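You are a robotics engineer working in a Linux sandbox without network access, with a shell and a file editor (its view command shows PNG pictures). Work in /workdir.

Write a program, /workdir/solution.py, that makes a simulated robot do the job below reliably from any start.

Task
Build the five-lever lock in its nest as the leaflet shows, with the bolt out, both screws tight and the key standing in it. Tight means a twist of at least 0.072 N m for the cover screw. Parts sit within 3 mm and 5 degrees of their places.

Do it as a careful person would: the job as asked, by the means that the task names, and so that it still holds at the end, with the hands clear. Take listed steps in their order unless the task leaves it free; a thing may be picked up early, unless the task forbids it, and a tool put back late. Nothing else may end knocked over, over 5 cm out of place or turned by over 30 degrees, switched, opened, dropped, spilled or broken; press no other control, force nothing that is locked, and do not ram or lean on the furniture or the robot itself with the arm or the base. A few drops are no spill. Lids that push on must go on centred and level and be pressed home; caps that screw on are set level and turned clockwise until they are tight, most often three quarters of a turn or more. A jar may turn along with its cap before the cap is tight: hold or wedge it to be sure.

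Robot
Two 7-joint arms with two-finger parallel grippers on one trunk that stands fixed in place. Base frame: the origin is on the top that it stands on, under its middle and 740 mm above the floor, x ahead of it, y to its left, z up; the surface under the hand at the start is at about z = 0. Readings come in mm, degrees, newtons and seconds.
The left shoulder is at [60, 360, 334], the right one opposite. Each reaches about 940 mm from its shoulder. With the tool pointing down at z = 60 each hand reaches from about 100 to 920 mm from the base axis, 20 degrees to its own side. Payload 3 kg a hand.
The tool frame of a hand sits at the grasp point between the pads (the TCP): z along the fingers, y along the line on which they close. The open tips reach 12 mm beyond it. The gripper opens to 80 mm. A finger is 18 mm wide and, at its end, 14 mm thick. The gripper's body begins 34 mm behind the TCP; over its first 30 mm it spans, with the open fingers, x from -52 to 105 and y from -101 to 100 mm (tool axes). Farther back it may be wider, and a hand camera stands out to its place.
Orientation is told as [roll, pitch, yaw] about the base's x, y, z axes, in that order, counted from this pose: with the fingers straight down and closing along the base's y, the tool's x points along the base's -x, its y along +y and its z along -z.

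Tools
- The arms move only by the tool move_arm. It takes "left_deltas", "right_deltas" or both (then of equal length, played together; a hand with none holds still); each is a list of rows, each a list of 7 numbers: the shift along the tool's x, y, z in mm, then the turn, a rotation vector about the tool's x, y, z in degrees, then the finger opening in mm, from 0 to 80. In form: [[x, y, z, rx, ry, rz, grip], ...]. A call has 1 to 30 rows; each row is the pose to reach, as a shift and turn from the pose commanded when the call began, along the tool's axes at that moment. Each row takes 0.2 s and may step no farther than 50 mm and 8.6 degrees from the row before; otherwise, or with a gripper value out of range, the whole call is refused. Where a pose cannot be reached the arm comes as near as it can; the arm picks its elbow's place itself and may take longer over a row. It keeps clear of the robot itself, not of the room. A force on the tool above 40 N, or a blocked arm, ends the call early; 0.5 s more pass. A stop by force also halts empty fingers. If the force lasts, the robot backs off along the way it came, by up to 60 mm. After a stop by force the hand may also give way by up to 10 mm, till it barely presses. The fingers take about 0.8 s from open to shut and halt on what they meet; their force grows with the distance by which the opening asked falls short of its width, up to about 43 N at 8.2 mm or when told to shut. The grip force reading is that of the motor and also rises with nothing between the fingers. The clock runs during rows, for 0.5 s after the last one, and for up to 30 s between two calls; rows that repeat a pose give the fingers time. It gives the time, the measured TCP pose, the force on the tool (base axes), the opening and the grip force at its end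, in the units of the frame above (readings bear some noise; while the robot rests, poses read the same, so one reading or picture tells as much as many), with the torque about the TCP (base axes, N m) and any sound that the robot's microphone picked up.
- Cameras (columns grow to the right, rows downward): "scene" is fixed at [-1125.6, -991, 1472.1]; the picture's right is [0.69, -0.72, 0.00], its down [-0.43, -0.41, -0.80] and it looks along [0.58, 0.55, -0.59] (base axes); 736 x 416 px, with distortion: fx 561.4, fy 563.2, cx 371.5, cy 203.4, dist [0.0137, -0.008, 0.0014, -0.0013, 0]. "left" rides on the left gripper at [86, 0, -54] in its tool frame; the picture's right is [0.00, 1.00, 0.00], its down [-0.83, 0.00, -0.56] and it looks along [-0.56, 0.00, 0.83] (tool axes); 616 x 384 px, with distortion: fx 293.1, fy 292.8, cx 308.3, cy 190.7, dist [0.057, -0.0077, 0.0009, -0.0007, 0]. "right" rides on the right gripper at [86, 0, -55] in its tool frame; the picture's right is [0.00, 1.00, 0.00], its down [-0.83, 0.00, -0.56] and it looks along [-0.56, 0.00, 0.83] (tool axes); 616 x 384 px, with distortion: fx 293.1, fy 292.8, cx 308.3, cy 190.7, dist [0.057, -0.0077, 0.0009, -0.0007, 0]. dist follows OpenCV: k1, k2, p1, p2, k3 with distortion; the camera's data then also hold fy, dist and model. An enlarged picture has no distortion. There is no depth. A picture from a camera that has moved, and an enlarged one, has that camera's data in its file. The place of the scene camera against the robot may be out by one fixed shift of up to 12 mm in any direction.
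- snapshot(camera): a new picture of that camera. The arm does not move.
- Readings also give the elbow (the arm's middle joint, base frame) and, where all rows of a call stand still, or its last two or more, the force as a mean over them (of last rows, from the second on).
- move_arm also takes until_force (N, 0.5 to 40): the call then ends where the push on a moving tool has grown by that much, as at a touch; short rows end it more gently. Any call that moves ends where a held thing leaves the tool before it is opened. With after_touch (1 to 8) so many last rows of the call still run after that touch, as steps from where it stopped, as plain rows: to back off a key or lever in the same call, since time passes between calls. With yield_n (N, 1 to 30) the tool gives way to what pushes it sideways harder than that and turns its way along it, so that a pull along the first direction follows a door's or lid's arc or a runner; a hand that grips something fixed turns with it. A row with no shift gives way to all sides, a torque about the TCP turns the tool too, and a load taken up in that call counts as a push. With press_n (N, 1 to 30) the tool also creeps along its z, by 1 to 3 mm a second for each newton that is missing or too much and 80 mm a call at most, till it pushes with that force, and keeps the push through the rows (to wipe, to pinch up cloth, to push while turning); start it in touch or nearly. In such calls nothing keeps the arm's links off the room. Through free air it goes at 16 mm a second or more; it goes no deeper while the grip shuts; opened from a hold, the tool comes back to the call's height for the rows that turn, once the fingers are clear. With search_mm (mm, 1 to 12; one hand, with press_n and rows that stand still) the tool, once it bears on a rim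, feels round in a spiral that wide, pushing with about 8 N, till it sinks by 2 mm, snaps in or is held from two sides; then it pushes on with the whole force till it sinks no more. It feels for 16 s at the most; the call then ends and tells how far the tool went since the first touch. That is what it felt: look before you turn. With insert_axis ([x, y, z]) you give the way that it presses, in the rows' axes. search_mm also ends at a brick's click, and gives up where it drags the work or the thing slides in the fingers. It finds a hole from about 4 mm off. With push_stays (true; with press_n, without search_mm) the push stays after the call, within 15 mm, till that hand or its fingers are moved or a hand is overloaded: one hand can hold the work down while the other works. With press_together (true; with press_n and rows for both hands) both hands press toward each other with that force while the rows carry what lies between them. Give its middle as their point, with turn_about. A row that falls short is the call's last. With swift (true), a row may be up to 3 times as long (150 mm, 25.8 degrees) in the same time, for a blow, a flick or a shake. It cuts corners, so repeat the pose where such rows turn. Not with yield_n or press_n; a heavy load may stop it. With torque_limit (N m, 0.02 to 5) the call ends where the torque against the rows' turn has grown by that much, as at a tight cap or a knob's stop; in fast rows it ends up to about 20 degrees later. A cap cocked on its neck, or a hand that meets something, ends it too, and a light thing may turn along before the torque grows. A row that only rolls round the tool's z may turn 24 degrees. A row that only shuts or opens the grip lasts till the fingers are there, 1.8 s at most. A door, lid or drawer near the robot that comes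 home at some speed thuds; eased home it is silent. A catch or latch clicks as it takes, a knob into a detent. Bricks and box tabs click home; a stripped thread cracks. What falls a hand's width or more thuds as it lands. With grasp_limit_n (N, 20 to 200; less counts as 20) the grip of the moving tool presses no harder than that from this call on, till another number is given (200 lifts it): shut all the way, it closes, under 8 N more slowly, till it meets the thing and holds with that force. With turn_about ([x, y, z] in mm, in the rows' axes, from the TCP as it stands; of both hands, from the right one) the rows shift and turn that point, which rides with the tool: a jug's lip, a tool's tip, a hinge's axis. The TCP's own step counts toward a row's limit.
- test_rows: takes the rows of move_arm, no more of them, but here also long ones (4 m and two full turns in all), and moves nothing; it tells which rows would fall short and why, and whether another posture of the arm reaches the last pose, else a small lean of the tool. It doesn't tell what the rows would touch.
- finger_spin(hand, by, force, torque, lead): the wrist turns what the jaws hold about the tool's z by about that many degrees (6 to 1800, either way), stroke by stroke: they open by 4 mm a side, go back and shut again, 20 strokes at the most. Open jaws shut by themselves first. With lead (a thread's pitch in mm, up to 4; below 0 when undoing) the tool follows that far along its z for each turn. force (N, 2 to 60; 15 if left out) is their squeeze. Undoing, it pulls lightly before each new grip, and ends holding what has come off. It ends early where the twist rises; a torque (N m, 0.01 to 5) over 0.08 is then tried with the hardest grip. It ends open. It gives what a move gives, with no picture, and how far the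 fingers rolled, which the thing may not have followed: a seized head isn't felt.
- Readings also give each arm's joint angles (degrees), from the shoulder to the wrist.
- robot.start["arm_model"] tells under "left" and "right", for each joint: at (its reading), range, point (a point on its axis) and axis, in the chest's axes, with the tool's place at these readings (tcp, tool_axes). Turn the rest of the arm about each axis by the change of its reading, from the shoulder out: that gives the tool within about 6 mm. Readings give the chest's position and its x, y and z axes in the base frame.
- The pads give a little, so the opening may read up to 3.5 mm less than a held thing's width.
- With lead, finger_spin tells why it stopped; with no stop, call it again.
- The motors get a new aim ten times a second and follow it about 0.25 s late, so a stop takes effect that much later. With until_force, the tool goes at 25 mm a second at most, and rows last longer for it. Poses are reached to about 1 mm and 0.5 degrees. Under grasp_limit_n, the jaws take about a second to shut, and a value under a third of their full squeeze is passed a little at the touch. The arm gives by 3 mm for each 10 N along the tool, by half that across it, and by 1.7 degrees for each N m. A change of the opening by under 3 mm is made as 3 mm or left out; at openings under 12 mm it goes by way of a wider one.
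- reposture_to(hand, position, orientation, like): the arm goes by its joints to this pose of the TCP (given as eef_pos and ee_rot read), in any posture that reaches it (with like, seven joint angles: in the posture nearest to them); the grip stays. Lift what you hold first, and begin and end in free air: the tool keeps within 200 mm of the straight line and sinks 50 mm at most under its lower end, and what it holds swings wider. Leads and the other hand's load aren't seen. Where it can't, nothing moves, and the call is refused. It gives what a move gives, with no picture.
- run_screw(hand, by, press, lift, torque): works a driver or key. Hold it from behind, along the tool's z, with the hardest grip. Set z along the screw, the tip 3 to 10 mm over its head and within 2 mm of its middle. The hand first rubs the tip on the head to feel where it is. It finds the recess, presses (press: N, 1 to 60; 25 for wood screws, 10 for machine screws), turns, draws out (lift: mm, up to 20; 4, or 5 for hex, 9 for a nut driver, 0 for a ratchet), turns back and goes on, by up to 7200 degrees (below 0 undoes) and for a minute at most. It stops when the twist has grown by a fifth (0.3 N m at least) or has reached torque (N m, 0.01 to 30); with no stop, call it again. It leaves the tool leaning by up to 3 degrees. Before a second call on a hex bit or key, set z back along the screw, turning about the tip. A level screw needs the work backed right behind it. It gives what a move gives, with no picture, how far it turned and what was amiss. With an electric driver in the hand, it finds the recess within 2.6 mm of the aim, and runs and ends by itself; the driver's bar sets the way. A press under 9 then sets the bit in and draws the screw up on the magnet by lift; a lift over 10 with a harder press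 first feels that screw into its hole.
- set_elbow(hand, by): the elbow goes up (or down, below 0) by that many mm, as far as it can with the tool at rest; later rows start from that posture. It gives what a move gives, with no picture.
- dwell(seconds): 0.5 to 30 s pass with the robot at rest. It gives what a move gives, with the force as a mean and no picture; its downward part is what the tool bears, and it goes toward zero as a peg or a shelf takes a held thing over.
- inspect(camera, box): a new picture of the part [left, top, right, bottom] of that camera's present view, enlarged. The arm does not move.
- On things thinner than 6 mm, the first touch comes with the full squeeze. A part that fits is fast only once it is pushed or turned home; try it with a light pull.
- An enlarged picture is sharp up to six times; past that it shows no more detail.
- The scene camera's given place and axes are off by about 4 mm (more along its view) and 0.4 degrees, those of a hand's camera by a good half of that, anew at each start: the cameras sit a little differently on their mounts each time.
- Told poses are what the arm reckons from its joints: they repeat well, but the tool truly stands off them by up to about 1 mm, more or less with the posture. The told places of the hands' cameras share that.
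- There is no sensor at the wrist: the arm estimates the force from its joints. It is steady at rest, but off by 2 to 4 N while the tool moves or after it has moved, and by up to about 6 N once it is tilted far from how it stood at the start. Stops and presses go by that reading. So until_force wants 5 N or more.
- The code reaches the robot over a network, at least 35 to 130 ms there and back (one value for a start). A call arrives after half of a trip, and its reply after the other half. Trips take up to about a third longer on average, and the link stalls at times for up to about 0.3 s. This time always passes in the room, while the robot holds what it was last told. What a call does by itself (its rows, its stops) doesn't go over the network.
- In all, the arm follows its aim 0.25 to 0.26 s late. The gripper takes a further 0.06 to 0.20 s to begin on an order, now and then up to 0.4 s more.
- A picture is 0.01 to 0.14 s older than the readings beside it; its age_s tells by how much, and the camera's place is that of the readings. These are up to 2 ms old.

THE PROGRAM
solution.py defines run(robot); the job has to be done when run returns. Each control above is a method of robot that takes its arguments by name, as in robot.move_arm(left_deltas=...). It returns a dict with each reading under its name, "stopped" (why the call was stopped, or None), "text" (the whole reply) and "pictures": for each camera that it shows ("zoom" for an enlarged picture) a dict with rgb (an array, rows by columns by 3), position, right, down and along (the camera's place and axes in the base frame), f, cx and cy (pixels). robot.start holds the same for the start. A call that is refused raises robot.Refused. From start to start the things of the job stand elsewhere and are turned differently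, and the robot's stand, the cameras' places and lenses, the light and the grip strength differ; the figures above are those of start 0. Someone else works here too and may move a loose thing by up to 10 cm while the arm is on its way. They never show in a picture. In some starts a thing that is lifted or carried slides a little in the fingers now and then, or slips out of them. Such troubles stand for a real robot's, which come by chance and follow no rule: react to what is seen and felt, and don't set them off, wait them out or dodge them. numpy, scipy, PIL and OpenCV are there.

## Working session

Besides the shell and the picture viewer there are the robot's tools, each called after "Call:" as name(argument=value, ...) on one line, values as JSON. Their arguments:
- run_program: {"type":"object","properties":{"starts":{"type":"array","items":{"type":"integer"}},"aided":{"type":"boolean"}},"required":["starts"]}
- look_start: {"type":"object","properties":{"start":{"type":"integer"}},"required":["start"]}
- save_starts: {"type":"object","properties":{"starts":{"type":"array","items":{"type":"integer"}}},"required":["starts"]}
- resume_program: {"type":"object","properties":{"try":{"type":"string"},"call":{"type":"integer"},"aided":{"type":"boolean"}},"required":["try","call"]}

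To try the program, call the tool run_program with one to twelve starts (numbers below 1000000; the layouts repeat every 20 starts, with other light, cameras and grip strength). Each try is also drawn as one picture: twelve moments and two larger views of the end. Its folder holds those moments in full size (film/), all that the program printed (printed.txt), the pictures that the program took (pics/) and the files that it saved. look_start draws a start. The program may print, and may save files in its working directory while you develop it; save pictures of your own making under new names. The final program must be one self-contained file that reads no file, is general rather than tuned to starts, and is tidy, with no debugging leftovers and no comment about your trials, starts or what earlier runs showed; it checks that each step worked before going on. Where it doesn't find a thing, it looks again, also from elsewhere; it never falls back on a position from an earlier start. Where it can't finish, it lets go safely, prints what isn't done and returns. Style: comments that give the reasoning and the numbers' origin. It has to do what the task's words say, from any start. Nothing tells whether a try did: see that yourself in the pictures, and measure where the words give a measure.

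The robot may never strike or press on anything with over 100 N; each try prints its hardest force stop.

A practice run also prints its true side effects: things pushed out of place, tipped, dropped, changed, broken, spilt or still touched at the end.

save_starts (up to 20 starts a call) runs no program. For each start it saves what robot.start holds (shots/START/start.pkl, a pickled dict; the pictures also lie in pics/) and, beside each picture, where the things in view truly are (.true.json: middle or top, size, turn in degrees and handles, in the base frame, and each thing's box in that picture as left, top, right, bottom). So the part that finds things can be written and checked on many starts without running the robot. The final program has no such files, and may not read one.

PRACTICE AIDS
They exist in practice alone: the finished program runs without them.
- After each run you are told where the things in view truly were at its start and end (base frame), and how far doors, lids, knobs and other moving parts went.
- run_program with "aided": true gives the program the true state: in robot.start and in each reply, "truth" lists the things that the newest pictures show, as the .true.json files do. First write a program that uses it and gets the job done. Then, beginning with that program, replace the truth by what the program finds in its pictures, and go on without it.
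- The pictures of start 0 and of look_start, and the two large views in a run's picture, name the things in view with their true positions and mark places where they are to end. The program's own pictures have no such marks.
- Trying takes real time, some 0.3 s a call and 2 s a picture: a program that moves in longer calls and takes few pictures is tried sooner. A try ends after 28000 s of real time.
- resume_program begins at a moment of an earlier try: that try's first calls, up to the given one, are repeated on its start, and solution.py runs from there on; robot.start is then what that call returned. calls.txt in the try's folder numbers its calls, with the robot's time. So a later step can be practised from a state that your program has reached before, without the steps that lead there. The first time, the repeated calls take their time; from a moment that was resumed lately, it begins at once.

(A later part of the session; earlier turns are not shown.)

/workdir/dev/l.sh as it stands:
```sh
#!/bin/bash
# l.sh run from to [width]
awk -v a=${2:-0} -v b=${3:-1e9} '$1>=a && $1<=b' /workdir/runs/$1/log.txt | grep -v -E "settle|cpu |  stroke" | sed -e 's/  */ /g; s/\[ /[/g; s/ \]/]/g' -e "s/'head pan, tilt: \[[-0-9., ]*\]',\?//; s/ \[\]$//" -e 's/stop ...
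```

```bash
cd /workdir; dev/l.sh 061_start177 10 3000 200 | grep -v -E "_case_first|round_|spot|uneasy" | sed 's/ hold ([^)]*)//' | head -100
```

```text
 31.4 008_cover q 0.97 [338.37 -337.34 -0.09 -0.04 0.21 -77.73] 
 32.7 009_cover_stereo q 0.98 [338.35 -337.19 -0.33 0.09 0.04 -77.73] flat
 38.6 grip short 0.3 off [-0.17 -0.17 -0.39] right [317.7 -342.9 18.2] miss [0.32 -0.1 0.22] F [0.7, 1.2, 0.3] gap 16.7 33.1 q [6 13 -2 165 -7 22 -2]
 47.5 011_case q 0.86 [303.01 -51.95 0.02 0.01 0.24 -89.63] change [-0.44 -0.15 0.15 -0.32 0.13 0.25]
 50.4 012_cover_held q 0.97 [302.89 -52.33 37.98 -2.92 3.16 -89.54] change [-0.35 -0.09 0.13 -0.28 3.53 -0.04]
 54.8 seat off [0.28 -0.09 -0.32]
 63.9 ! right [317.4 -52.3 44.6] miss [0.01 -0.22 2.2] F [0.6, 1.7, 1.9] gap 0.0 25.4 q [37 16 10 154 -15 10 61] ["TOUCH row 8
 63.9 pressed right [317.4 -52.3 44.6] miss [0. 0. 0.] F [0.6, 1.7, 1.9] gap 0.0 25.4 q [37 16 10 154 -15 10 61] ["TOUCH row 8
 67.8 ! right [315.6 -54. 44.5] miss [-1.8 -1.7 1.4] F [0.7, 1.7, 1.2] gap 0.2 0.2 q [37 16 10 154 -15 10 61] ['stopped in row 17 (right hand): the force on the tool passed its limit at 40 N (the read
 67.8 slid right [315.6 -54. 44.5] miss [0. 0. 0.] F [0.7, 1.7, 1.2] gap 0.2 0.2 q [37 16 10 154 -15 10 61] ['stopped in row 17 (right hand): the force on the tool passed its limit at 40 N (the readin
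 71.2 013_case q 0.91 [302.76 -51.91 -0.01 0.01 0.04 -89.83] change [-0.03 -0.26 -0.03 0.12 -0.12 -0.19]
 71.2 014_cover q 0.87 [303.26 -52.06 30.03 0.35 -0.1 -89.83] 
 71.2 placed cover off [0.13 0.49 0.04 0.31 0.12 -0.01]
 71.2 >> done: put in the cover
 71.2 ===== put in screw 1 t 71.2
 71.2 plan screw 1 left pitch 50 yaw -59 -> -30 lean 27 cost 3.2 room 2.0 1.8 
 91.5 limber left 1.0 [55. 59. 21. 72. -6. 100. 17.] [85. 60. -23. 71. 24. 104. -2.] 
 91.5 015_screw_1 q 0.78 [194.19 -167.14 3.82 41.19 69.38 -51.59] 
 93.7 016_screw_1_stereo q 0.80 [194.18 -167.08 3.81 41.06 69.07 -51.58] flat
 100.0 grip short -0.1 off [0.03 0.2 0.14] left [196.5 -170.9 15.3] miss [0.12 0.21 0.08] F [-2.1, 1.0, 4.0] gap 8.3 23.9 q [68 59 6 75 4 95 11]
 109.1 018_case q 0.64 [303.6 -50.89 -0.16 0.09 -0.01 -89.89] change [-1.02 0.85 -0.16 0.08 0.02 -0.06]
 109.1 019_screw_1_held q 0.64 [333.96 -98.57 50.34 1.26 5.32 -29.78] change [-1.07 -0.01 0.03 -0.02 5.23 -0.13]
 113.8 ! left [325.4 -93.1 47.] miss [-0.49 -0.24 2.54] F [1.3, 0.1, 4.7] gap 8.3 23.2 q [107 40 -42 143 -6 -18 54] ["TOUCH row 7
 115.0 ! left [325.8 -93.4 47.] miss [0.4 -0.3 2.82] F [1.0, -0.6, 4.9] gap 8.3 22.9 q [107 40 -42 143 -6 -18 54] ["TOUCH row 3
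 115.0 peck (0, 0) off [-0.09 -0.54 1.82]
 117.8 020_screw_1 q 0.94 [334.8 -97.87 36.86 0.16 0.36 -89.8] 
 117.8 placed screw 1 off [0.01 0.14 -0.37 -0.19 0.28 0.09]
 117.8 >> done: put in the screw 1
 117.8 ===== put in screw 2 t 117.8
 117.8 plan screw 2 left pitch -15 yaw 170 -> 150 lean 15 cost 13.2 room 2.0 2.4 [306.71 -268.1 4.5 -96.17 25.77 120.91]
 117.8 test left  row 8, 9, 10, 11, 12, 13, 14, 15 (row 8: meets the other arm; short by 6.0 mm;AP)
 117.8 test left  row 8, 9, 10, 11, 12 (row 8: meets the other arm; short by 6.0 mm
 117.8 plan screw 2 left pitch -15 yaw -168 -> 150 lean 15 cost 19.6 room 2.0 2.4 [306.71 -268.1 4.5 -96.17 25.77 120.91]
 117.8 test left  row 7, 8, 9, 10, 11, 12, 13 (row 7: meets the other arm; short by 55.0 mm;AP)
 117.8 test left  row 7, 8, 9, 10, 11 (row 7: meets the other arm; short by 55.0 mm
 117.8 plan screw 2 left pitch -15 yaw 170 -> 150 lean 15 cost 14.9 room 2.0 2.4 [306.71 -268.1 4.5 -96.17 25.77 120.91]
 117.8 test left  row 8, 9, 10, 11, 12, 13, 14, 15 (row 8: meets the other arm; short by 6.0 mm;AP)
 117.8 test left  row 8, 9, 10, 11, 12 (row 8: meets the other arm; short by 6.0 mm
 117.8 plan screw 2 left pitch -15 yaw -168 -> 150 lean 15 cost 21.3 room 2.0 2.4 [306.71 -268.1 4.5 -96.17 25.77 120.91]
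 117.8 test left  row 7, 8, 9, 10, 11, 12, 13 (row 7: meets the other arm; short by 55.0 mm;AP)
 117.8 test left  row 7, 8, 9, 10, 11 (row 7: meets the other arm; short by 55.0 mm
 117.8 test left  row 3 (row 3: meets the other arm; short by 31.0 mm;AP)
 117.8 test left  row 4 (row 4: meets the other arm; short by 81.0 mm;AP)
 143.9 limber left 8.0 [112. 34. -47. 146. -5. -14. 51.] [100. 31. -24. 140. 52. -16. -2.] 
 149.7 limber left 1.4 [108. 23. -40. 146. 53. -7. -8.] [23. 14. 24. 140. -93. 15. 108.] 
 153.4 limber left 0.7 [26. -26. 1. 158. -5. 32. 16.] [3. -28. 26. 157. 15. 33. 2.] 
 157.0 drag screw 2 right [0. 36. 0.] from [181.31 -320.06 23.38] yaw 7 lean 53 80
 169.2 ! right [181.2 -319.9 23.] miss [-1.31 0.55 2.58] F [0.1, 3.3, -1.2] gap 79.9 0.1 q [12 19 1 165 5 49 0] ["TOUCH row 7
 169.2 pressed right [181.2 -319.9 23.] miss [0. 0. 0.] F [0.1, 3.3, -1.2] gap 79.9 0.1 q [12 19 1 165 5 49 0] ["TOUCH row 7
 171.9 slid right [181.5 -284.1 21.4] miss [0.3 -0.2 -0.1] F [0.4, 1.7, -4.2] gap 79.9 0.1 q [14 20 6 163 11 50 2]
 176.7 022_screw_2 q 0.68 [182.41 -362.72 6.12 -103.34 18.33 127.88] 
 181.1 023_screw_2_stereo q 0.66 [182.53 -362.65 2.62 -101.95 17.58 128.18] flat
 181.1 look_round 1.45
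 181.1 plan screw 2 left pitch -15 yaw -178 -> -30 lean 15 cost 20.9 room 1.6 2.4 [313.29 -271.9 4.5 20.13 75.12 -25.31]
 197.5 test left  row 12, 13, 14, 15, 16, 17, 18, 21, 22, 23, 24, 25, 26, 27, 28 (row 12: meets the other arm; short by 68.0 mm;AP)
 197.5 test left  row 12, 13, 14, 15 (row 12: meets the other arm; short by 68.0 mm
 197.5 plan screw 2 left pitch -15 yaw -178 -> -30 lean 15 cost 23.1 room 1.6 2.4 [313.29 -271.9 4.5 20.13 75.12 -25.31]
 197.5 test left  row 12, 13, 14, 15, 16, 17, 18, 21, 22, 23, 24, 25, 26, 27, 28 (row 12: meets the other arm; short by 68.0 mm;AP)
 197.5 test left  row 12, 13, 14, 15 (row 12: meets the other arm; short by 68.0 mm
 197.5 test left  row 11, 12 (row 11: meets the other arm; short by 38.0 mm;AP)
 197.5 drag screw 2 left [27. 46.77 0.] from [207.67 -317.86 23.5] yaw -30 lean 32 80
 217.7 limber left 0.6 [-6. -27. 13. 133. 6. 80. -2.] [10. -26. 0. 133. 1. 80. 3.] 
 229.1 pressed left [207.8 -319.1 21.4] miss [0.13 -1.24 1.81] F [-1.7, -1.2, 7.1] gap 79.7 0.2 q [58 72 27 54 -4 81 44]
 232.9 slid left [234.8 -272.4 19.4] miss [0. -0.07 -0.5] F [-2.7, -2.3, 2.4] gap 79.7 0.0 q [50 64 28 72 -5 74 42]
 237.4 025_screw_2 q 0.72 [184.05 -353.52 4.39 -98.07 26.42 118.01] 
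 241.9 026_screw_2_stereo q 0.71 [183.96 -353.43 3.76 -96.01 26.05 120.61] flat
 241.9 look_round 1.49
 241.9 plan screw 2 left pitch -15 yaw 172 -> 150 lean 15 cost 19.6 room 1.9 2.4 [306.71 -268.1 4.5 -96.17 25.77 120.91]
 241.9 test left  row 4, 5, 6, 7, 8, 9, 10, 11, 12, 13, 14, 15, 16, 17 (row 4: meets the other arm; short by 2.0 mm;AP)
 241.9 test left  row 4, 5, 6, 7, 8, 9, 10, 11, 12, 13 (row 4: meets the other arm; short by 2.0 mm
 241.9 plan screw 2 left pitch -15 yaw 172 -> 150 lean 15 cost 21.3 room 1.9 2.4 [306.71 -268.1 4.5 -96.17 25.77 120.91]
 241.9 test left  row 4, 5, 6, 7, 8, 9, 10, 11, 12, 13, 14, 15, 16, 17 (row 4: meets the other arm; short by 2.0 mm;AP)
 241.9 test left  row 4, 5, 6, 7, 8, 9, 10, 11, 12, 13 (row 4: meets the other arm; short by 2.0 mm
 241.9 drag screw 2 left [46.77 27. 0.] from [187.01 -307.69 23.76] yaw 0 lean 46 80
 269.8 limber left 0.3 [47. 39. 28. 86. 7. 67. 68.] [68. 36. 1. 85. 24. 71. 58.] 
 275.9 pressed left [187.5 -308.4 22.6] miss [0. 0. 0.] F [-2.2, 1.2, 7.5] gap 79.7 0.2 q [62 61 10 74 36 69 48]
 279.7 slid left [234. -280.6 18.8] miss [-0.27 0.8 -2.3] F [-2.1, -1.2, 0.8] gap 79.7 0.2 q [58 60 8 76 35 71 44]
 283.5 ! left [244.3 -358.9 206.7] miss [-0.23 -0.72 -2.96] F [-2.4, -1.0, 1.8] gap 79.7 0.1 q [69 50 2 61 22 79 64]
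 283.5 028_screw_2 q 0.70 [187.27 -350.6 3.2 -90.63 38.16 114.46] 
 288.3 029_screw_2_stereo q 0.72 [187.13 -350.58 3.67 -89.38 34.16 112.33] flat
 288.3 look_round 1.51
 288.3 plan screw 2 left pitch -15 yaw 160 -> 150 lean 15 cost 20.0 room 1.9 2.4 [306.71 -268.1 4.5 -96.17 25.77 120.91]
 288.3 test left  row 4, 5, 6, 7, 8, 9, 10, 11, 12, 13, 14, 15 (row 4: meets the other arm; short by 8.0 mm;AP)
 288.3 test left  row 4, 5, 6, 7, 8, 9, 10, 11, 12, 13 (row 4: meets the other arm; short by 8.0 mm
 288.3 plan screw 2 left pitch -15 yaw 160 -> 150 lean 15 cost 21.7 room 1.9 2.4 [306.71 -268.1 4.5 -96.17 25.77 120.91]
 288.3 test left  row 4, 5, 6, 7, 8, 9, 10, 11, 12, 13, 14, 15 (row 4: meets the other arm; short by 8.0 mm;AP)
 288.3 test left  row 4, 5, 6, 7, 8, 9, 10, 11, 12, 13 (row 4: meets the other arm; short by 8.0 mm
 288.3 drag screw 2 left [46.77 27. 0.] from [194.92 -300.46 23.91] yaw -8 lean 39 80
 317.3 ! left [195.3 -301.3 22.9] miss [0.38 -0.84 2.18] F [-3.2, -0.4, 4.1] gap 79.7 0.0 q [65 59 7 74 30 69 45] ["TOUCH row 9
 317.3 pressed left [195.3 -301.3 22.9] miss [0. 0. 0.] F [-3.2, -0.4, 4.1] gap 79.7 0.0 q [65 59 7 74 30 69 45] ["TOUCH row 9
 321.1 slid left [242.1 -273.5 21.3] miss [0.03 0.8 -0.1] F [-2.1, -1.6, 3.3] gap 79.7 0.1 q [62 58 6 77 29 70 42]
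 325.7 031_screw_2 q 0.73 [188.66 -349.72 8.7 -88.5 37.68 109.83] 
 331.0 032_screw_2_stereo q 0.74 [188.52 -349.31 3.65 -86.42 37.45 108.6] flat
 331.0 look_round 1.55
 331.0 drag screw 2 left [36. 0. 0.] from [196.26 -299.23 23.9] yaw -8 lean 39 80
 358.5 ! left [195.9 -300.1 23.7] miss [0.29 -0.56 3.26] F [-1.4, 0.2, 4.9] gap 79.7 0.0 q [64 59 8 74 29 70 46] ["TOUCH row 9
 358.5 pressed left [195.9 -300.1 23.7] miss [0. 0. 0.] F [-1.4, 0.2, 4.9] gap 79.7 0.0 q [64 59 8 74 29 70 46] ["TOUCH row 9
 361.3 slid left [231.6 -299.3 21.9] miss [-0.3 0.8 -0.3] F [-3.5, -1.4, 1.6] gap 79.7 0.0 q [62 62 7 69 28 73 46]
 365.8 034_screw_2 q 0.71 [194.11 -351.81 4.27 -87.55 42.57 104.1] 
 370.5 035_screw_2_stereo q 0.65 [194.03 -351.45 2.63 -83.7 40.31 105.15] flat
```

```bash
cd /workdir; wc -l src/*.py; cat dev/mk.sh; cat dev/d5.py; ls dev
```

```text
    89 src/10_geom.py
   342 src/20_shapes.py
   288 src/30_vision.py
   306 src/40_room.py
   288 src/50_hand.py
   482 src/60_find.py
   622 src/70_job.py
  2417 total
#!/bin/bash
# dev build: sources with their #DEV lines, and the helpers
cd /workdir; cat src/[1-7]*.py dev/devkit.py "$@" > solution.py; python3 -m py_compile solution.py
TRIES=9; TIGHTEN=False; ONLY=['cover','screw']
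go_on_after_failures()
Job.last_look=lambda self: None
at.py
ba.py
ba2.py
ba3.py
ba_case.py
base.py
c1.py
c2.py
c3.py
case_g.pkl
d1.py
d2.py
d3.py
d4.py
d5.py
devkit.py
ds.py
e1.py
e10.py
e11.py
e12.py
e13.py
e14.py
e2.py
e3.py
e4.py
e5.py
e6.py
e7.py
e8.py
e9.py
ed.py
f1.py
f2.py
f3.py
fake.py
fitp.py
h1.py
hand_over.py
heads.py
l.sh
lib.py
m.png
mk.sh
mont.py
p1.py
p10.py
p11.py
p2.py
p3.py
p4.py
p5.py
p6.py
p7.py
p8.py
p9.py
q1.py
q2.py
q2a.py
rect.py
s.sh
src_v0
src_v1
src_v2
src_v3
src_v4
src_v5
src_v6
src_v7
src_v8
state
t1.py
t2.py
t3.py
t4.py
t5.py
t6.py
t7.py
t8.py
t9.py
vis.py
w1.py
w2.py
x1.py
x1a.py
x2.py
x3.py
x4.py
xlib.py
```

```bash
cd /workdir; sed -n 1,620p src/70_job.py
```

```text
# ----------------------------------------------------------------------------------------------
# The job
# ----------------------------------------------------------------------------------------------

Plan = collections.namedtuple('Plan', 'hand hold sign pitch goal cost')
TRIES = 30  # for each step; most mishaps take one to four of them


class Job(Workplace):
    def __init__(self, robot):
        super().__init__(robot)
        self.tried = collections.Counter()  # a cost on what has been tried before, so that the next try differs
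        self.misses = 0  # grasps in a row that failed
        # Both screws are started before either is tightened, so that the cover can still give way to the second.
        self.todo = [('put in', part) for part in self.parts]
        self.todo[-1:-1] = [('tighten', screw) for screw in self.screws]

    # -- planning a grasp

    def opening_for(self, plan, part, G):
        """The widest opening that leaves the fingers room at G, and that room."""
        high = raised(G, part.sink + 1.8)  # the tips may stop on what the part lies on
        shut = self.room.clearance(plan.hand.body(high, plan.hold.width), part) + 1  # no wall between pad and part
        options = []
        for more in (14, 9) if plan.hold.skew else (14, 9, 5, 3):
            opening = max(plan.hold.width + more, 14)
            room = min(shut, self.room.clearance(plan.hand.body(high, opening), part)) if shut > 0 else shut
            if room > 0 and part.shape.distance(apply(inv(part.pose) @ high, hand_skin(round(opening))[:, :3])).min() < 0.2:
                room = -1  # another piece of the part itself is in the way
            if room > 0 and any(self.takes_too(other, G, opening) for other in self.beneath(part)):
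                room = -1
            options.append((min(room, 2) + more / 14, opening, room))
        return max(options)[1:]

    @staticmethod
    def takes_too(other, G, opening):
        """Whether the jaws would also shut on this lever under the one at G; not if a fingertip comes down on it."""
        pad, aside = apply(G, PAD[PAD[:, 1] == 0]), np.arange(-opening / 2 - 14, opening / 2 + 14)
        tips = pad[pad[:, 2] < pad[:, 2].min() + 0.5].mean(0) + aside[:, None] * G[:3, 1]
        on = np.abs(aside[other.shape.distance(apply(inv(other.pose), tips)) < 1])
        return len(on) > 0 and on.max() < opening / 2 + 2.5

    def hover(self, part, G):
        """The pose over G at which the fingertips are 20 mm above the part."""
        return raised(G, apply(part.pose, part.shape.points)[:, 2].max() - apply(G, PAD)[:, 2].min() + 20)

    def first_look(self, hand, part, hover, opening):
        """A pose beside the hover, for a second line of sight that the fingers don't block."""
        ahead, aside = np.cross(hover[:3, 1], Z), hover[:3, 1]
        points = apply(part.pose, part.shape.points[::7])

        def cost(T):
            a, b = ((U @ hand.mount)[:3, 3] - part.middle() for U in (T, hover))
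            parallax = math.degrees(math.atan2(np.linalg.norm(np.cross(a, b)), a @ b))
            return (hand.strain(T) + self.crowding(hand, T) - 10 * hand.sees(T, points, opening) + max(0, 10 - parallax)
                    + max(0, 12 - self.room.clearance(hand.body(T, opening))))

        steps_aside = (45 * ahead, 40 * aside, -40 * aside, -35 * ahead, 20 * ahead + 30 * aside, 20 * ahead - 30 * aside, 30 * Z)
        return min((shift(*(step + (0, 0, 15))) @ hover for step in steps_aside), key=cost)

    def entry(self, part, goal):
        """How far above the goal a carried part arrives: 6 mm over all that stands round it."""
        top = RIM if self.in_lock(goal) else 0
        return max(top + 6 - apply(goal, part.shape.points)[:, 2].min(), part.entry + 3 if self.in_lock(goal) else 0)

    def plans(self, part, goals):
        """All ways to bring the part to one of the goals (pose, cost) in a single grasp, the best first."""
        queue, count = [], itertools.count()
        for (rank, hold), sign, (order, pitch) in itertools.product(enumerate(part.holds), (1, -1), enumerate(part.pitches)):
            if abs((part.pose[:3, :3] @ hold.axis)[2]) > 0.55 or abs(pitch) > hold.steepest:
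                continue
            G = grasp(part, hold, sign, pitch)
            for hand in self.hands:
                cost = 1.5 * rank + 0.3 * order + hand.strain(G) + apart(hand.aim, G)[0] / 1000
                cost += self.crowding(hand, G) + self.tried[part, hand, hold, sign]
                queue.append((cost, next(count), Plan(hand, hold, sign, pitch, None, None), G, None))
        heapq.heapify(queue)
        # Clearance takes time to work out, so each part of the cost is added only when a plan comes up.
        while queue and queue[0][0] < math.inf:
            cost, _, plan, G, P = heapq.heappop(queue)
            hand = plan.hand
            if plan.cost is not None:
                yield plan, G, P
                continue
            room = self.opening_for(plan, part, G)[1] if P is None else self.room_at_goal(plan, part, P)
            cost += max(0, 3 - room)
            if room > 0.3 and P is not None:
                heapq.heappush(queue, (cost, next(count), plan._replace(cost=cost), G, P))
            elif room > 0.3:
                for goal, extra in goals:
                    P = goal @ inv(part.pose) @ grasp(part, plan.hold, plan.sign, plan.pitch, shut=True)
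                    leaning = lean(P @ DOWN)
                    if abs(P[2, 1]) < 0.5 and leaning < (62 if self.in_lock(goal) else 78):
                        extra += hand.strain(P) + abs(hand.polar(P)[3] - hand.polar(G)[3]) / 200 + max(0, leaning - 50) / 10
                        heapq.heappush(queue, (cost + extra, next(count), plan._replace(goal=goal), G, P))

    def room_at_goal(self, plan, part, P):
        """The room round the hand once it has let go; the pads give by 1 mm in all, and they may just touch."""
        opening = plan.hold.width - 1 + part.slack
        return self.room.clearance(plan.hand.body(raised(P, part.let_go + 0.5), opening, loaded=False), part) + 1

    def plan(self, part, goals):
        """The best plan that the controller agrees with."""
        barred = set()
        for plan, G, P in itertools.islice((way for way in self.plans(part, goals) if way[0][:4] not in barred), 24):
            hand, opening = plan.hand, self.opening_for(plan, part, G)[0]
            log('  plan', part.name, plan.hand.side, 'hold', plan.hold.point, 'pitch', plan.pitch, 'yaw', round(heading(G @ DOWN)), '->', round(heading(P @ DOWN)), 'lean', round(lean(P @ DOWN)), 'cost %.1f' % plan.cost, 'room %.1f %.1f' % (self.opening_for(plan, part, G)[1], self.room_at_goal(plan, part, P)), '' if self.in_lock(plan.goal) else to_six(plan.goal))  #DEV
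            route = [self.first_look(hand, part, self.hover(part, G), opening), *self.route(plan, part, G)]
            if self.reaches(hand, route, opening):
                return plan
            if not self.reaches(hand, route[:3], opening):
                barred.add(plan[:4])
        return None

    def route(self, plan, part, G):
        """The tool's rough way from above the grasp G to the goal."""
        hover, P = self.hover(part, G), plan.goal @ inv(part.pose) @ G
        return [hover, G, *plan.hand.arc_way(hover, raised(P, self.entry(part, plan.goal)), 0, 80), P]

    def cost_from(self, part, T, goals):
        """What the best plan would cost if the part lay at T."""
        pose, part.pose = part.pose, T
        cost = next((plan.cost for plan, _, _ in self.plans(part, goals)), 30)
        part.pose = pose
        return cost

    def spare_place(self, part):
        """The middle of the nearest patch of bench with room for the part and the fingers."""
        ring = np.array([(x, y, 1) for r in (0.5, 1) for x, y in arc(0, 0, r * (part.shape.ball[1] + 25), n=16)])

        def worth(place):
            # The hand's body reaches 110 mm to the sides, and only the tall things come up to it.
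            room = min(thing.shape.distance(apply(inv(thing.pose), place + ring)).min() - 90 * (thing in self.tall)
                       for thing in self.room.things if thing.pose is not None and thing is not part)
            return min(room, 30) - np.linalg.norm(place - part.middle()) / 30

        return max((np.array([x, y, 0.0]) for x in range(160, 461, 30) for y in range(-330, 331, 30)), key=worth)

    def spare_goals(self, part, flats, onward):
        """Ways to put the part down on the bench, each with the cost of taking it on from there to the onward goals."""
        place, goals = self.spare_place(part), []
        for flat, yaw in itertools.product(flats, range(0, 360, 30)):
            spot = frame(place) @ turn(rz=yaw) @ shift(*-apply(flat, part.shape.ball[0])[:2])
            cost = self.cost_from(part, spot @ flat, onward)
            goals += [(spot @ T, cost + tilt / 20) for T, tilt in part.set_downs(flat)]
        return goals

    # -- moving a part

    def pick(self, part, plan):
        hand, hold = plan.hand, plan.hold

        def aim():
            G = grasp(part, hold, plan.sign, plan.pitch)
            opening, room = self.opening_for(plan, part, G)
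            if room < 0 or hand.strain(G) == math.inf:
                raise Trouble('the %s needs another grasp' % part.name)
            return G, opening

        G, opening = aim()
        self.travel(hand, self.first_look(hand, part, self.hover(part, G), opening), opening)
        self.limber(hand, self.route(plan, part, G))
        part.sure = False
        fit = self.closer(hand, part, [part.pose], 14, (3, 3, 1.5, 1.5, 1.5, 5), 180 if part in self.screws else 10)
        if fit is None or fit.quality < SEEN:
            raise Trouble('the %s is not where it was' % part.name)
        turned = apart(part.pose, part.tidied(fit.pose))[1] > 20
        part.pose, part.sure = part.tidied(fit.pose), True
        if turned:
            raise Trouble('the %s lies another way round' % part.name)
        hand.go(self.hover(part, aim()[0]))
        part.sure = False
        fit = self.stereo(hand, part, fit)
        if fit is None:
            raise Trouble('the %s is not where it was' % part.name)
        self.accept(part, fit)
        G, opening = aim()
        hover = self.hover(part, G)
        hand.move(hover, openings=opening)
        hand.settle(raised(G, min(12, hover[2, 3] - G[2, 3] - 18)), min(0.9, (opening - hold.width) / 7))
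        part.sure = False
        enough = max(part.sink + 2, hold.below - 2.5)  # the tips may stop on what it lies on, or hold it less deep
        short = hand.lower(G[2, 3], 3, enough)
        if short > enough:
            raise Trouble('the fingers met something above the %s' % part.name)
        if hand.reply['stopped']:
            hand.rise(0.3)
        # Shutting centres the part and squares it to the pads.
        held = inv(hand.pose) @ part.pose
        point, axis = apply(held, hold.point), held[:3, :3] @ hold.axis * plan.sign
        square = frame(point * (1, 0, 1), Rotation.align_vectors([Y], [axis])[0].as_matrix()) @ frame(-point)
        hand.grip(0, grasp_limit_n=part.squeeze)
        show(hand, '  grip short %.1f off %s' % (short, (inv(G) @ hand.pose)[:3, 3]))  #DEV
        if not -3.5 < hand.gap - hold.width < 1.5 or hand.gap < 1:
            raise Trouble('the fingers did not shut on the %s' % part.name)
        hand.part, hand.held, hand.took, hand.grip_width = part, square @ held, hand.pose, hand.gap
        hand.rise(hover[2, 3] - G[2, 3] - 5, 10)

    def measure(self, hand, hold):
        """See how the part sits in the fingers now."""
        part, shape = hand.part, hand.part.shape
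        view = hand.look(apply(hand.pose @ hand.held, shape.points), 6)
        guess, screens = view.tool @ hand.held, self.room.screens(part)
        point = apply(guess, hold.point)
        x, _, z = apply(inv(view.tool), point) - hand.mount[:3, 3]
        about = frame(point, view.tool[:3, :3]) @ turn(ry=math.degrees(math.atan2(x, z)))  # z along the line of sight
        # One picture tells distance poorly, so that is kept from before the grasp unless the part has slid.
        fit = refine([view], shape, guess, (1, 0.5, 0.1, 1.5, 3, 1.5), screens=screens, about=about)
        guesses = [about @ shift(z=dz) @ turn(ry=a) @ inv(about) @ guess for dz in {0, -part.doubt, part.doubt}
                   for a in (0, -4, 4, -8, 8, -14, 14, -22, 22)]
        guesses += [guess @ frame(hold.point) @ turn(*(a * axis)) @ inv(frame(hold.point))
                    for axis in part.rolls for a in range(-30, 31, 3)]
        peaks = scan(view, shape, guesses, 8, max(part.cell / 3, 1 / view.scale(point)), 4, plane=about)
        slides = (refine([view], shape, T, (2, 0.5, 0.1 + 0.7 * part.doubt, 2, 5, 2), screens=screens, about=about) for _, T in peaks)
        slid = best(slid for slid in slides if abs(apply(inv(about) @ slid.pose, hold.point)[1]) < 2.5) or fit  # between the pads
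        if slid.quality > fit.quality + 0.06:
            fit = slid
        keep(view, part.name + ' held', fit, screens, 'change %s slid q %.2f %s' % (to_six(inv(about) @ fit.pose @ inv(guess) @ about), slid.quality, to_six(inv(about) @ slid.pose @ inv(guess) @ about)))  #DEV
        if fit.quality < 0.4:
            raise Trouble('the %s is not seen in the fingers' % part.name)
        hand.held = inv(view.tool) @ fit.pose

    def arrive(self, hand, part, goal):
        """Bring the part over its place in the lock, measuring the case on the way; return the corrected goal.

        It takes two views to tell the distance, and from straight above the cover would hide the whole case.
        """
        arrival, wide = raised(goal @ inv(hand.held), self.entry(part, goal)), 85 if part is self.cover else 40
        sides = sorted((raised(arrival @ shift(y=y), 15) for y in (-wide, wide)), key=lambda T: apart(hand.aim, T)[0])
        sides = [T for T in sides if hand.strain(T) < math.inf and self.room.clearance(hand.body(T, hand.gap), part) > 5]
        *firsts, last = sides if sides and part is self.cover else sides[:1] + [arrival]
        views = []
        for T in firsts:
            self.travel(hand, T)
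            views.append(self.case_view(hand))
        self.travel(hand, last)
        goal = self.refit_case(hand, *views) @ goal
        if last is not arrival:
            self.travel(hand, raised(goal @ inv(hand.held), self.entry(part, goal)))
        return goal

    def put_down(self, part, plan):
        hand = plan.hand
        P = plan.goal @ inv(hand.held)
        self.travel(hand, raised(P, self.entry(part, plan.goal)))
        self.measure(hand, plan.hold)
        with contextlib.suppress(Trouble):  # a part that has slid too far to be set down level is let go as it is
            P = self.tool_for(plan, part, plan.goal)
        hand.settle(raised(P, 4), 2)
        hand.lower(P[2, 3] - 2)

    def put_in(self, part, plan):
        hand, goal = plan.hand, plan.goal
        for enough in (1.3, 1.3, 2.2):  # the last time, the look afterwards has to decide
< truncated lines 255-336 >
...:
            return self.room.clearance(padded(apply(T, part.shape.points), 0), part)

        start, ways = raised(part.pose, 1.2), []
        up = part.pose[:3, :3] @ max((rest[2, :3] for rest in part.rests), key=lambda up: up @ part.pose[2, :3])
        for angle in range(0, 360, 30):
            way, cost = turn(rz=angle)[:3, 0], 30
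            slope = np.clip(-up @ way, 0, 0.4)  # it rides up what it leans on
            ways.append((cost + 3 * self.tried[part, angle] + 5, angle, 12 * way))  # where it can't slide, it may turn
            for length in range(3, 55, 3):
                T = shift(*(length * way + min(length * slope, 6) * Z)) @ start
                if room(T) < min(room(start), 0) - 0.3:
                    break
                if length in (6, 12, 21, 36, 54):
                    for _ in range(3):  # it drops off the edge of what it lies on
                        T = raised(T, -max(room(T), 0))
                    cost = 0.3 * cost + 0.7 * self.cost_from(part, T, goals)  # it may get only part of the way
                    ways.append((cost + 3 * self.tried[part, angle] - length / 100, angle, length * way))
        return [way[1:] for way in sorted(ways, key=lambda way: way[0])]

    def presses(self, part, spot):
        """Hands, their poses and openings with a fingertip on this spot of the part; the best first.

        With the jaws wide open, one fingertip reaches into places that the hand as a whole can't get over.
        """
        options = []
        for pitch, ahead in ((0, 0), (0, -5), (0, 5), (25, 0), (32, 0), (39, 0), (46, 0), (53, 0)):
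            tool = tool_pose((0, 0, 0), pitch=pitch)
            pad = apply(tool, PAD[PAD[:, 1] == 0])
            tool = frame(-pad[pad[:, 2] < pad[:, 2].min() + 0.1].mean(0)) @ tool
            for hand, yaw, aside in itertools.product(self.hands, np.arange(0, 360, 7.5 if pitch else 30), (0, -7, 7, -46, 46, -51, 51)):
                T = frame(spot) @ turn(rz=yaw) @ shift(ahead, aside) @ tool
                cost = hand.strain(T) + self.crowding(hand, T) + pitch / 20 + abs(ahead) / 15 + abs(aside) / 30
                options.append((cost + apart(hand.aim, T)[0] / 1000, hand, T, 80 if abs(aside) > 7 else 0))
        return ((hand, T, opening) for cost, hand, T, opening in sorted(options, key=lambda option: option[0])
                if cost < 10 and self.room.clearance(hand.body(raised(T, 1.2), opening), part) > 1)

    def slide(self, part, hand, T, opening, track):
        """Press a fingertip on the part, with the tool at T, and move it through these level shifts."""
        above = self.hover(part, T)
        self.travel(hand, above, opening)
        hand.settle(raised(T, 8), 0.7)
        if hand.lower(T[2, 3] - 4, enough=7) < 7:
            show(hand, '  pressed')  #DEV
            pressed = raised(hand.pose, -1.5)  # the arm gives by 1.5 mm for 5 N
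            stops = [pressed] + [shift(*step) @ pressed for step in track]
            hand.play([pressed] + [U for A, B in zip(stops, stops[1:]) for U in steps(A, B, 4) + [B]], until_force=18)
            show(hand, '  slid')  #DEV
        hand.rise(above[2, 3] - hand.aim[2, 3], 10)

    def drags(self, part, goals):
        """The ways (hand, pose, opening, angle, step) to drag a part that the controller agrees with, the best first."""
        points = apply(part.pose, part.shape.points)
        top = points[np.argmax(points[:, 2] - 0.3 * np.hypot(*(points - part.middle())[:, :2].T))]
        presses = dict(enumerate(itertools.islice(self.presses(part, top), 50)))
        for angle, step in self.ways_out(part, goals):
            for i, (hand, T, opening) in list(presses.items()):
                track = (shift(*(share * step + 1.2 * Z)) @ T for share in (1, 0.7, 0.4))
                if all(self.room.clearance(hand.body(U, opening), part) > 1 and self.crowding(hand, U) < 10 for U in track):
                    if self.reaches(hand, [self.hover(part, T), T, shift(*step) @ T], opening):
                        yield hand, T, opening, angle, step
                    del presses[i]

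    def drag(self, part, goals):
        """Draw a part that can't be grasped where it lies to where it can."""
        self.misses, part.sure = 0, False
        choice = next(self.drags(part, goals), None)
        if choice is None:
            raise Trouble('no hand can grasp the %s' % part.name)
        hand, T, opening, angle, step = choice
        log('  drag', part.name, hand.side, step, 'from', T[:3, 3], 'yaw', round(heading(T @ DOWN)), 'lean', round(lean(T @ DOWN)), opening)  #DEV
        self.tried[part, angle] += 1
        self.slide(part, hand, T, opening, [step])

    def rub_in(self, cover):
        """Slide the cover to and fro under a fingertip, and return the hand that did it.

        It has only 0.4 mm of play, so one edge often stays up on the rim when it is let go; this drops it in.
        """
        for hand, T, opening in itertools.islice(self.presses(cover, apply(cover.pose, (0, 14, 2.4))), 10):
            if self.reaches(hand, [self.hover(cover, T), T], opening):
                star = [(x, y, 0) for x, y in ((4, 4), (-4, -4), (0, 0), (4, -4), (-4, 4), (0, 0))]
                self.slide(cover, hand, T, opening, star @ self.case.pose[:3, :3].T)
                hand.grip(80)
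                cover.pose = cover.resting(self.case.pose)
                self.refit_case(hand)
                return hand
        raise Trouble('no hand can press the cover home')

    def carry(self, part, plan):
        self.tried[part, plan.hand, plan.hold, plan.sign] += 0.7
        self.misses += 1
        self.pick(part, plan)
        self.misses = 0
        practice_drop(self, part, plan)  #DEV
        if self.in_lock(plan.goal):
            self.put_in(part, plan)
            self.release(plan.hand)
            self.confirm(self.rub_in(part) if part is self.cover else plan.hand, part)
        else:
            self.put_down(part, plan)
            self.release(plan.hand)
            part.sure = any(part.pose[2, :3] @ rest[2, :3] > 0.99 for rest in part.rests)

    def recover(self):
        """Get the hands empty and clear after a mishap."""
        for hand in self.hands:
            try:
                if hand.part:
                    self.travel(hand, raised(hand.took, 35))
                    hand.lower(hand.took[2, 3] - 2, 4)
            except Trouble as trouble:
                print(trouble)
            if hand.part:
                self.release(hand)
            elif hand.pose[2, 3] < 110:
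                if hand.opening < hand.gap + 2:
                    hand.grip(max(hand.gap + 6, 14))
                hand.move(raised(hand.aim, 45), 10)

    def bring(self, part):
        """Take the part into the lock, or else to where it is easier to grasp."""
        burden, goals = self.lying_on(part), part.goals(self.case.pose)
        plan = not burden and self.misses < 3 and self.plan(part, goals)
        if plan and plan.cost > 7:  # two easy grasps are surer than a hard one
            detour = self.plan(part, self.spare_goals(part, part.flats, goals))
            plan = detour if detour and detour.cost + 1 < plan.cost else plan
        if burden and not burden.sure:
            self.locate(burden)
        elif plan:
            self.carry(part, plan)
        else:
            self.shift_aside(burden or part)

    def build_in(self, part, task):
        for _ in range(TRIES):
            try:
                for hand in self.hands:
                    self.unwind(hand)
                if not part.sure:
                    self.locate(part)
                if not part.is_home(self.case.pose, part.pose):
                    self.bring(part)
                if part.is_home(self.case.pose, part.pose):
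                    if task == 'tighten':
                        self.tighten(part)
                    return
            except Trouble as trouble:
                print(trouble)
                self.recover()
                if part.pose is None:
                    break
        raise Trouble('could not %s the %s' % (task, part.name))

    def lying_on(self, part):
        """A screw that lies on this part, if there is one."""
        for screw in self.screws:
            if screw is not part and screw.pose is not None and screw not in self.done:
                below = apply(inv(part.pose), [np.r_[screw.middle()[:2], part.pose[2, 3] + 1]])
                if part.shape.distance(below)[0] < 1:
                    return screw
        return None

    # -- the screws

    def head_view(self, hand, screw, above):
        """Fit the head of a standing screw from the pose above; return its height over the cover and the picture."""
        hand.settle(above, 1)
        self.refit_case(hand)
        hole = self.case.pose @ screw.hole
        view = hand.look([apply(hole, (0, 0, 4))], 12)
        screens = self.room.screens(*self.screws)
        fit = best(refine([view], HEAD, raised(hole, z), (0.3, 0.3, 1.5, 1, 1, 0.1), (0.8, 0.5, 0.35, 0.3), screens)
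                   for z in range(8))
        keep(view, 'head', fit, screens, 'off %s' % to_six(inv(hole) @ fit.pose))  #DEV
        if fit.quality < SEEN:
            screw.sure = False
            raise Trouble('%s is not seen in its hole' % screw.name)
        screw.pose = fit.pose
        return (inv(hole) @ fit.pose)[2, 3], view

    def turning_hand(self, screw):
        """A hand, its pose at the start of a stroke, and the longest stroke (degrees) that it has room for."""
        options = []
        for hand, yaw, swing in itertools.product(self.hands, range(-180, 180, 15), (167, 119, 71)):
            # The fingertips stay 1.6 mm above the cover, and so have 1.4 mm of the seated head's side.
            poses = [tool_pose(apply(self.case.pose @ screw.hole, (0, 0, 13.6)), yaw=yaw - a) for a in np.linspace(0, swing, 6)]
            twists = [hand.polar(T)[3] for T in poses]
            if np.ptp(twists) < 180:
                cost = max(map(hand.strain, poses)) + (167 - swing) / 40 + abs(np.mean(twists) + 45) / 200
                options.append((cost + apart(hand.aim, poses[0])[0] / 500, hand, poses, swing))
        for cost, hand, poses, swing in sorted(options, key=lambda option: option[0]):
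            if (cost < math.inf and all(self.room.clearance(hand.body(raised(T, 6), 18), screw) > 5 for T in poses)
                    and self.reaches(hand, [raised(poses[0], 35), *poses], 18)):
                log('  tighten', hand.side, 'yaw', heading(poses[0] @ DOWN), 'swing', swing, 'cost', cost)  #DEV
                return hand, poses[0], swing
        raise Trouble('no hand can turn %s' % screw.name)

    def tighten(self, screw):
        """Turn a standing screw home with the fingers."""
        hand, start, swing = self.turning_hand(screw)
        above = raised(start, 35)
        self.travel(hand, above, 18)
        height, view = self.head_view(hand, screw, above)
        start = frame(apply(screw.pose, (0, 0, 13.6 - height)), start[:3, :3])
        stalls = 0
        while stalls < 4:
            # M5 has a pitch of 0.8 mm.  Once the screw is tight, the pads just slip on its head.
            start = self.strokes(hand, start, swing, math.ceil(np.clip(height / 0.8 * 360 + 150, 1, 1400) / swing), 3.5)
            before, (height, view) = height, self.head_view(hand, screw, above)
            if height < 1.2:
                first = self.recess(view, screw)
                self.strokes(hand, start, 45, 1, 0)
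                height, view = self.head_view(hand, screw, above)
                likeness = cv2.matchTemplate(self.recess(view, screw), first[12:-12, 12:-12], cv2.TM_CCOEFF_NORMED).max()
                log('  likeness %.2f' % likeness)  #DEV
                keep_image('recess', np.hstack([first, self.recess(view, screw)]))  #DEV
                if likeness > 0.9:
                    return
            stalls += height > before - 0.5
        raise Trouble('%s does not go in' % screw.name)

    def strokes(self, hand, start, swing, count, grip):
        """Shut on a head, turn clockwise, open and turn back, so many times; return the start, centred on the head."""
        hand.settle(raised(start, 8), 1)
        hand.settle(start, 0.5)
        centre, n, limit = hand.aim, math.ceil(swing / 23.9), 200 if grip else 28
        offset = start @ inv(centre)
        for _ in range(count):
            turned = [centre @ turn(rz=swing * i / n) @ shift(z=0.4 * i / n) for i in range(n + 1)]
            done = hand.play(turned, grip, grasp_limit_n=limit)
            show(hand, '  stroke')  #DEV
            if not done or not 5.5 < hand.gap < 10.5:
                raise Trouble('the fingers lost the head of the screw')
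            # A head that is gripped off centre pulls the tool aside, by twice that much after half a turn.
            pull = shift(*0.4 * (hand.pose - turned[-1])[:2, 3])
            hand.aim, centre = turned[-1], pull @ centre
            hand.play([hand.aim] + [pull @ T for T in turned[::-1]], 16)
        return offset @ centre

    @staticmethod
    def recess(view, screw):
        """The top of the head as seen from straight above, 10 px a mm."""
        x, y = np.mgrid[-4.2:4.21:0.1, -4.2:4.21:0.1]
        return view.colours(view.project(apply(screw.pose, (0, 0, 4.2)) + np.dstack([x, y, 0 * x]))).mean(2)

    # -- all of it

    def run(self):
        self.survey()
        while self.todo:
            task, part = self.todo[0]
            if skipped(part): self.todo.pop(0); continue  #DEV
            log('=====', task, part.name, 't', self.left.robot_time())  #DEV
            checkpoint(self, part.name)  #DEV
            if practice(self, part, task): continue  #DEV
            self.build_in(part, task)
            self.done.add(part)
            if part is self.cover:  # from here on, case and cover are seen as one, and nothing under the cover
                self.case.shape, self.bolt.shape = SHUT_CASE, BOLT_HEAD
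                self.room.things = [thing for thing in self.room.things if thing not in (*self.levers, self.curtain, part)]
            print('done: %s the %s' % (task, part.name))
            self.todo.pop(0)
        self.last_look()

    def last_look(self):
        """From well above, so that the hands end clear, check that the bolt is still out."""
        for hand in self.hands:
            self.unwind(hand)
        hand = self.vantage(self.case.middle(), 230)
        if hand:
            self.refit_case(hand)
            goal = self.bolt.resting(self.case.pose)
            fit = self.closer(hand, self.bolt, [goal], 8, (3, 3, 0.1, 0.2, 0.2, 2), 2)
            if fit.quality < SEEN or apart(goal, fit.pose)[0] > 3:
                self.todo.append(('throw out', self.bolt))
                raise Trouble('the bolt is not out')


def run(robot):
    job = Job(robot)
    try:
        job.run()
    except Trouble as trouble:
        print(trouble)
```

```bash
cd /workdir; sed -n 252,340p src/70_job.py; echo .......; tail -12 src/70_job.py
```

```text
    def put_in(self, part, plan):
        hand, goal = plan.hand, plan.goal
        for enough in (1.3, 1.3, 2.2):  # the last time, the look afterwards has to decide
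            goal = self.arrive(hand, part, goal)
            self.measure(hand, plan.hold)
            P = self.tool_for(plan, part, goal)
            hand.settle(raised(P, part.entry), 0.45)
            P = raised(P, part.let_go)
            if self.peck(hand, P) if part in self.screws else self.seat(hand, P, 0 if part.let_go else 1) < enough:
                return
            hand.rise(P[2, 3] + self.entry(part, goal) - hand.aim[2, 3], 5)
        raise Trouble('the %s does not go into its place' % part.name)

    def tool_for(self, plan, part, goal):
        """The tool's pose that brings the part, as it sits in the fingers now, to the goal; the hand goes over it."""
        hand = plan.hand
        P = part.nearest_goal(goal, hand.pose @ hand.held) @ inv(hand.held)
        if self.room_at_goal(plan, part, P) < -1.5:
            raise Trouble('the %s has slid too far in the fingers' % part.name)
        arrival = raised(P, self.entry(part, goal))
        if apart(hand.aim, arrival)[0] > 3 or apart(hand.aim, arrival)[1] > 2:
            hand.go(arrival, 10)
        return P

    def seat(self, hand, P, beyond):
        """Bring the tool down to P, feeling round for the way if the load catches; return how far it fell short."""
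        if hand.lower(P[2, 3] - beyond, enough=1.3 + beyond) > 1.3 + beyond:
            log('  seat caught', (hand.pose - P)[:3, 3])  #DEV
            hand.feel_in()
        miss = (P - hand.pose)[:3, 3]
        log('  seat off', -miss)  #DEV
        if miss[2] > -1.3 and np.hypot(*miss[:2]) > 2:  # feeling round has dragged it along
            hand.move(shift(*miss[:2], 1) @ hand.aim, 2)
        return -miss[2]

    def peck(self, hand, P):
        """A screw that is dragged tips over in the fingers, so its hole is found by pecking; return whether it is in.

        The hole catches the tip from 1 mm off.  Most pecks lie along the line of sight, which is least
        sure.  On the cover the tip stops 3 to 4.5 mm short; in the hole it goes on till a fingertip
        meets the cover, and the screw drops the rest of the way once it is let go.
        """
        ahead, aside, highest = np.cross(P[:3, 1], Z), P[:3, 1], 0
        for a, b in ((0, 0), (1.5, 0), (-1.5, 0), (3, 0), (-3, 0), (0.7, 1.2), (0.7, -1.2), (-0.7, 1.2), (-0.7, -1.2), (4.5, 0), (-4.5, 0)):
            if highest:
                hand.rise(P[2, 3] + 6.5 - hand.pose[2, 3])
                hand.settle(raised(shift(*(a * ahead + b * aside)) @ P, 6.5), 0.4)
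            short = hand.lower(P[2, 3] - 1, enough=2) - 1
            log('  peck', (a, b), 'off', (hand.pose - P)[:3, 3])  #DEV
            if short < np.clip(highest - 1, 2.6, 3.2):
                return True
            highest = max(highest, short)
        return False

    def release(self, hand):
        """Let go, and rise till the fingertips are 25 mm above the part."""
        part, hand.part = hand.part, None
        part.pose, part.sure = hand.pose @ hand.held, False
        hand.grip(max(hand.gap + part.slack, 14))
        hand.rise(apply(part.pose, part.shape.points)[:, 2].max() - apply(hand.pose, PAD)[:, 2].min() + 25, 10)

    def confirm(self, hand, part):
        """Look whether the part that was just let go lies in its place."""
        goal = part.resting(self.case.pose)
        fit = self.closer(hand, part, [goal, raised(goal, 3)], 3, (1, 1, 1, 1.5, 1.5, 3), 5)
        if fit and fit.quality > SEEN:
            log('  placed', part.name, 'off', to_six(inv(goal) @ fit.pose))  #DEV
            part.pose = fit.pose
            part.sure = part.is_home(self.case.pose, fit.pose)
        if not part.sure:
            raise Trouble('the %s does not look seated' % part.name)

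    def shift_aside(self, part):
        """Put the part down in the open, the right way up if there is room to swing it, or else as it lies."""
        goals = self.spare_goals(part, part.flats, part.goals(self.case.pose))
        lying = max(part.rests, key=lambda rest: rest[2, :3] @ part.pose[2, :3])
        plan = self.misses < 3 and (self.plan(part, goals) or self.plan(part, self.spare_goals(part, [lying], goals)))
        if plan:
            self.carry(part, plan)
        else:
            self.drag(part, goals)

    def ways_out(self, part, goals):
        """Level shifts along which the part can slide, those first after which it is easiest to take to a goal."""
        def room(T):
            return self.room.clearance(padded(apply(T, part.shape.points), 0), part)

        start, ways = raised(part.pose, 1.2), []
        up = part.pose[:3, :3] @ max((rest[2, :3] for rest in part.rests), key=lambda up: up @ part.pose[2, :3])
.......
                self.todo.append(('throw out', self.bolt))
                raise Trouble('the bolt is not out')


def run(robot):
    job = Job(robot)
    try:
        job.run()
    except Trouble as trouble:
        print(trouble)
        job.recover()
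        print('not done:', ', '.join('%s the %s' % (task, part.name) for task, part in job.todo))
```

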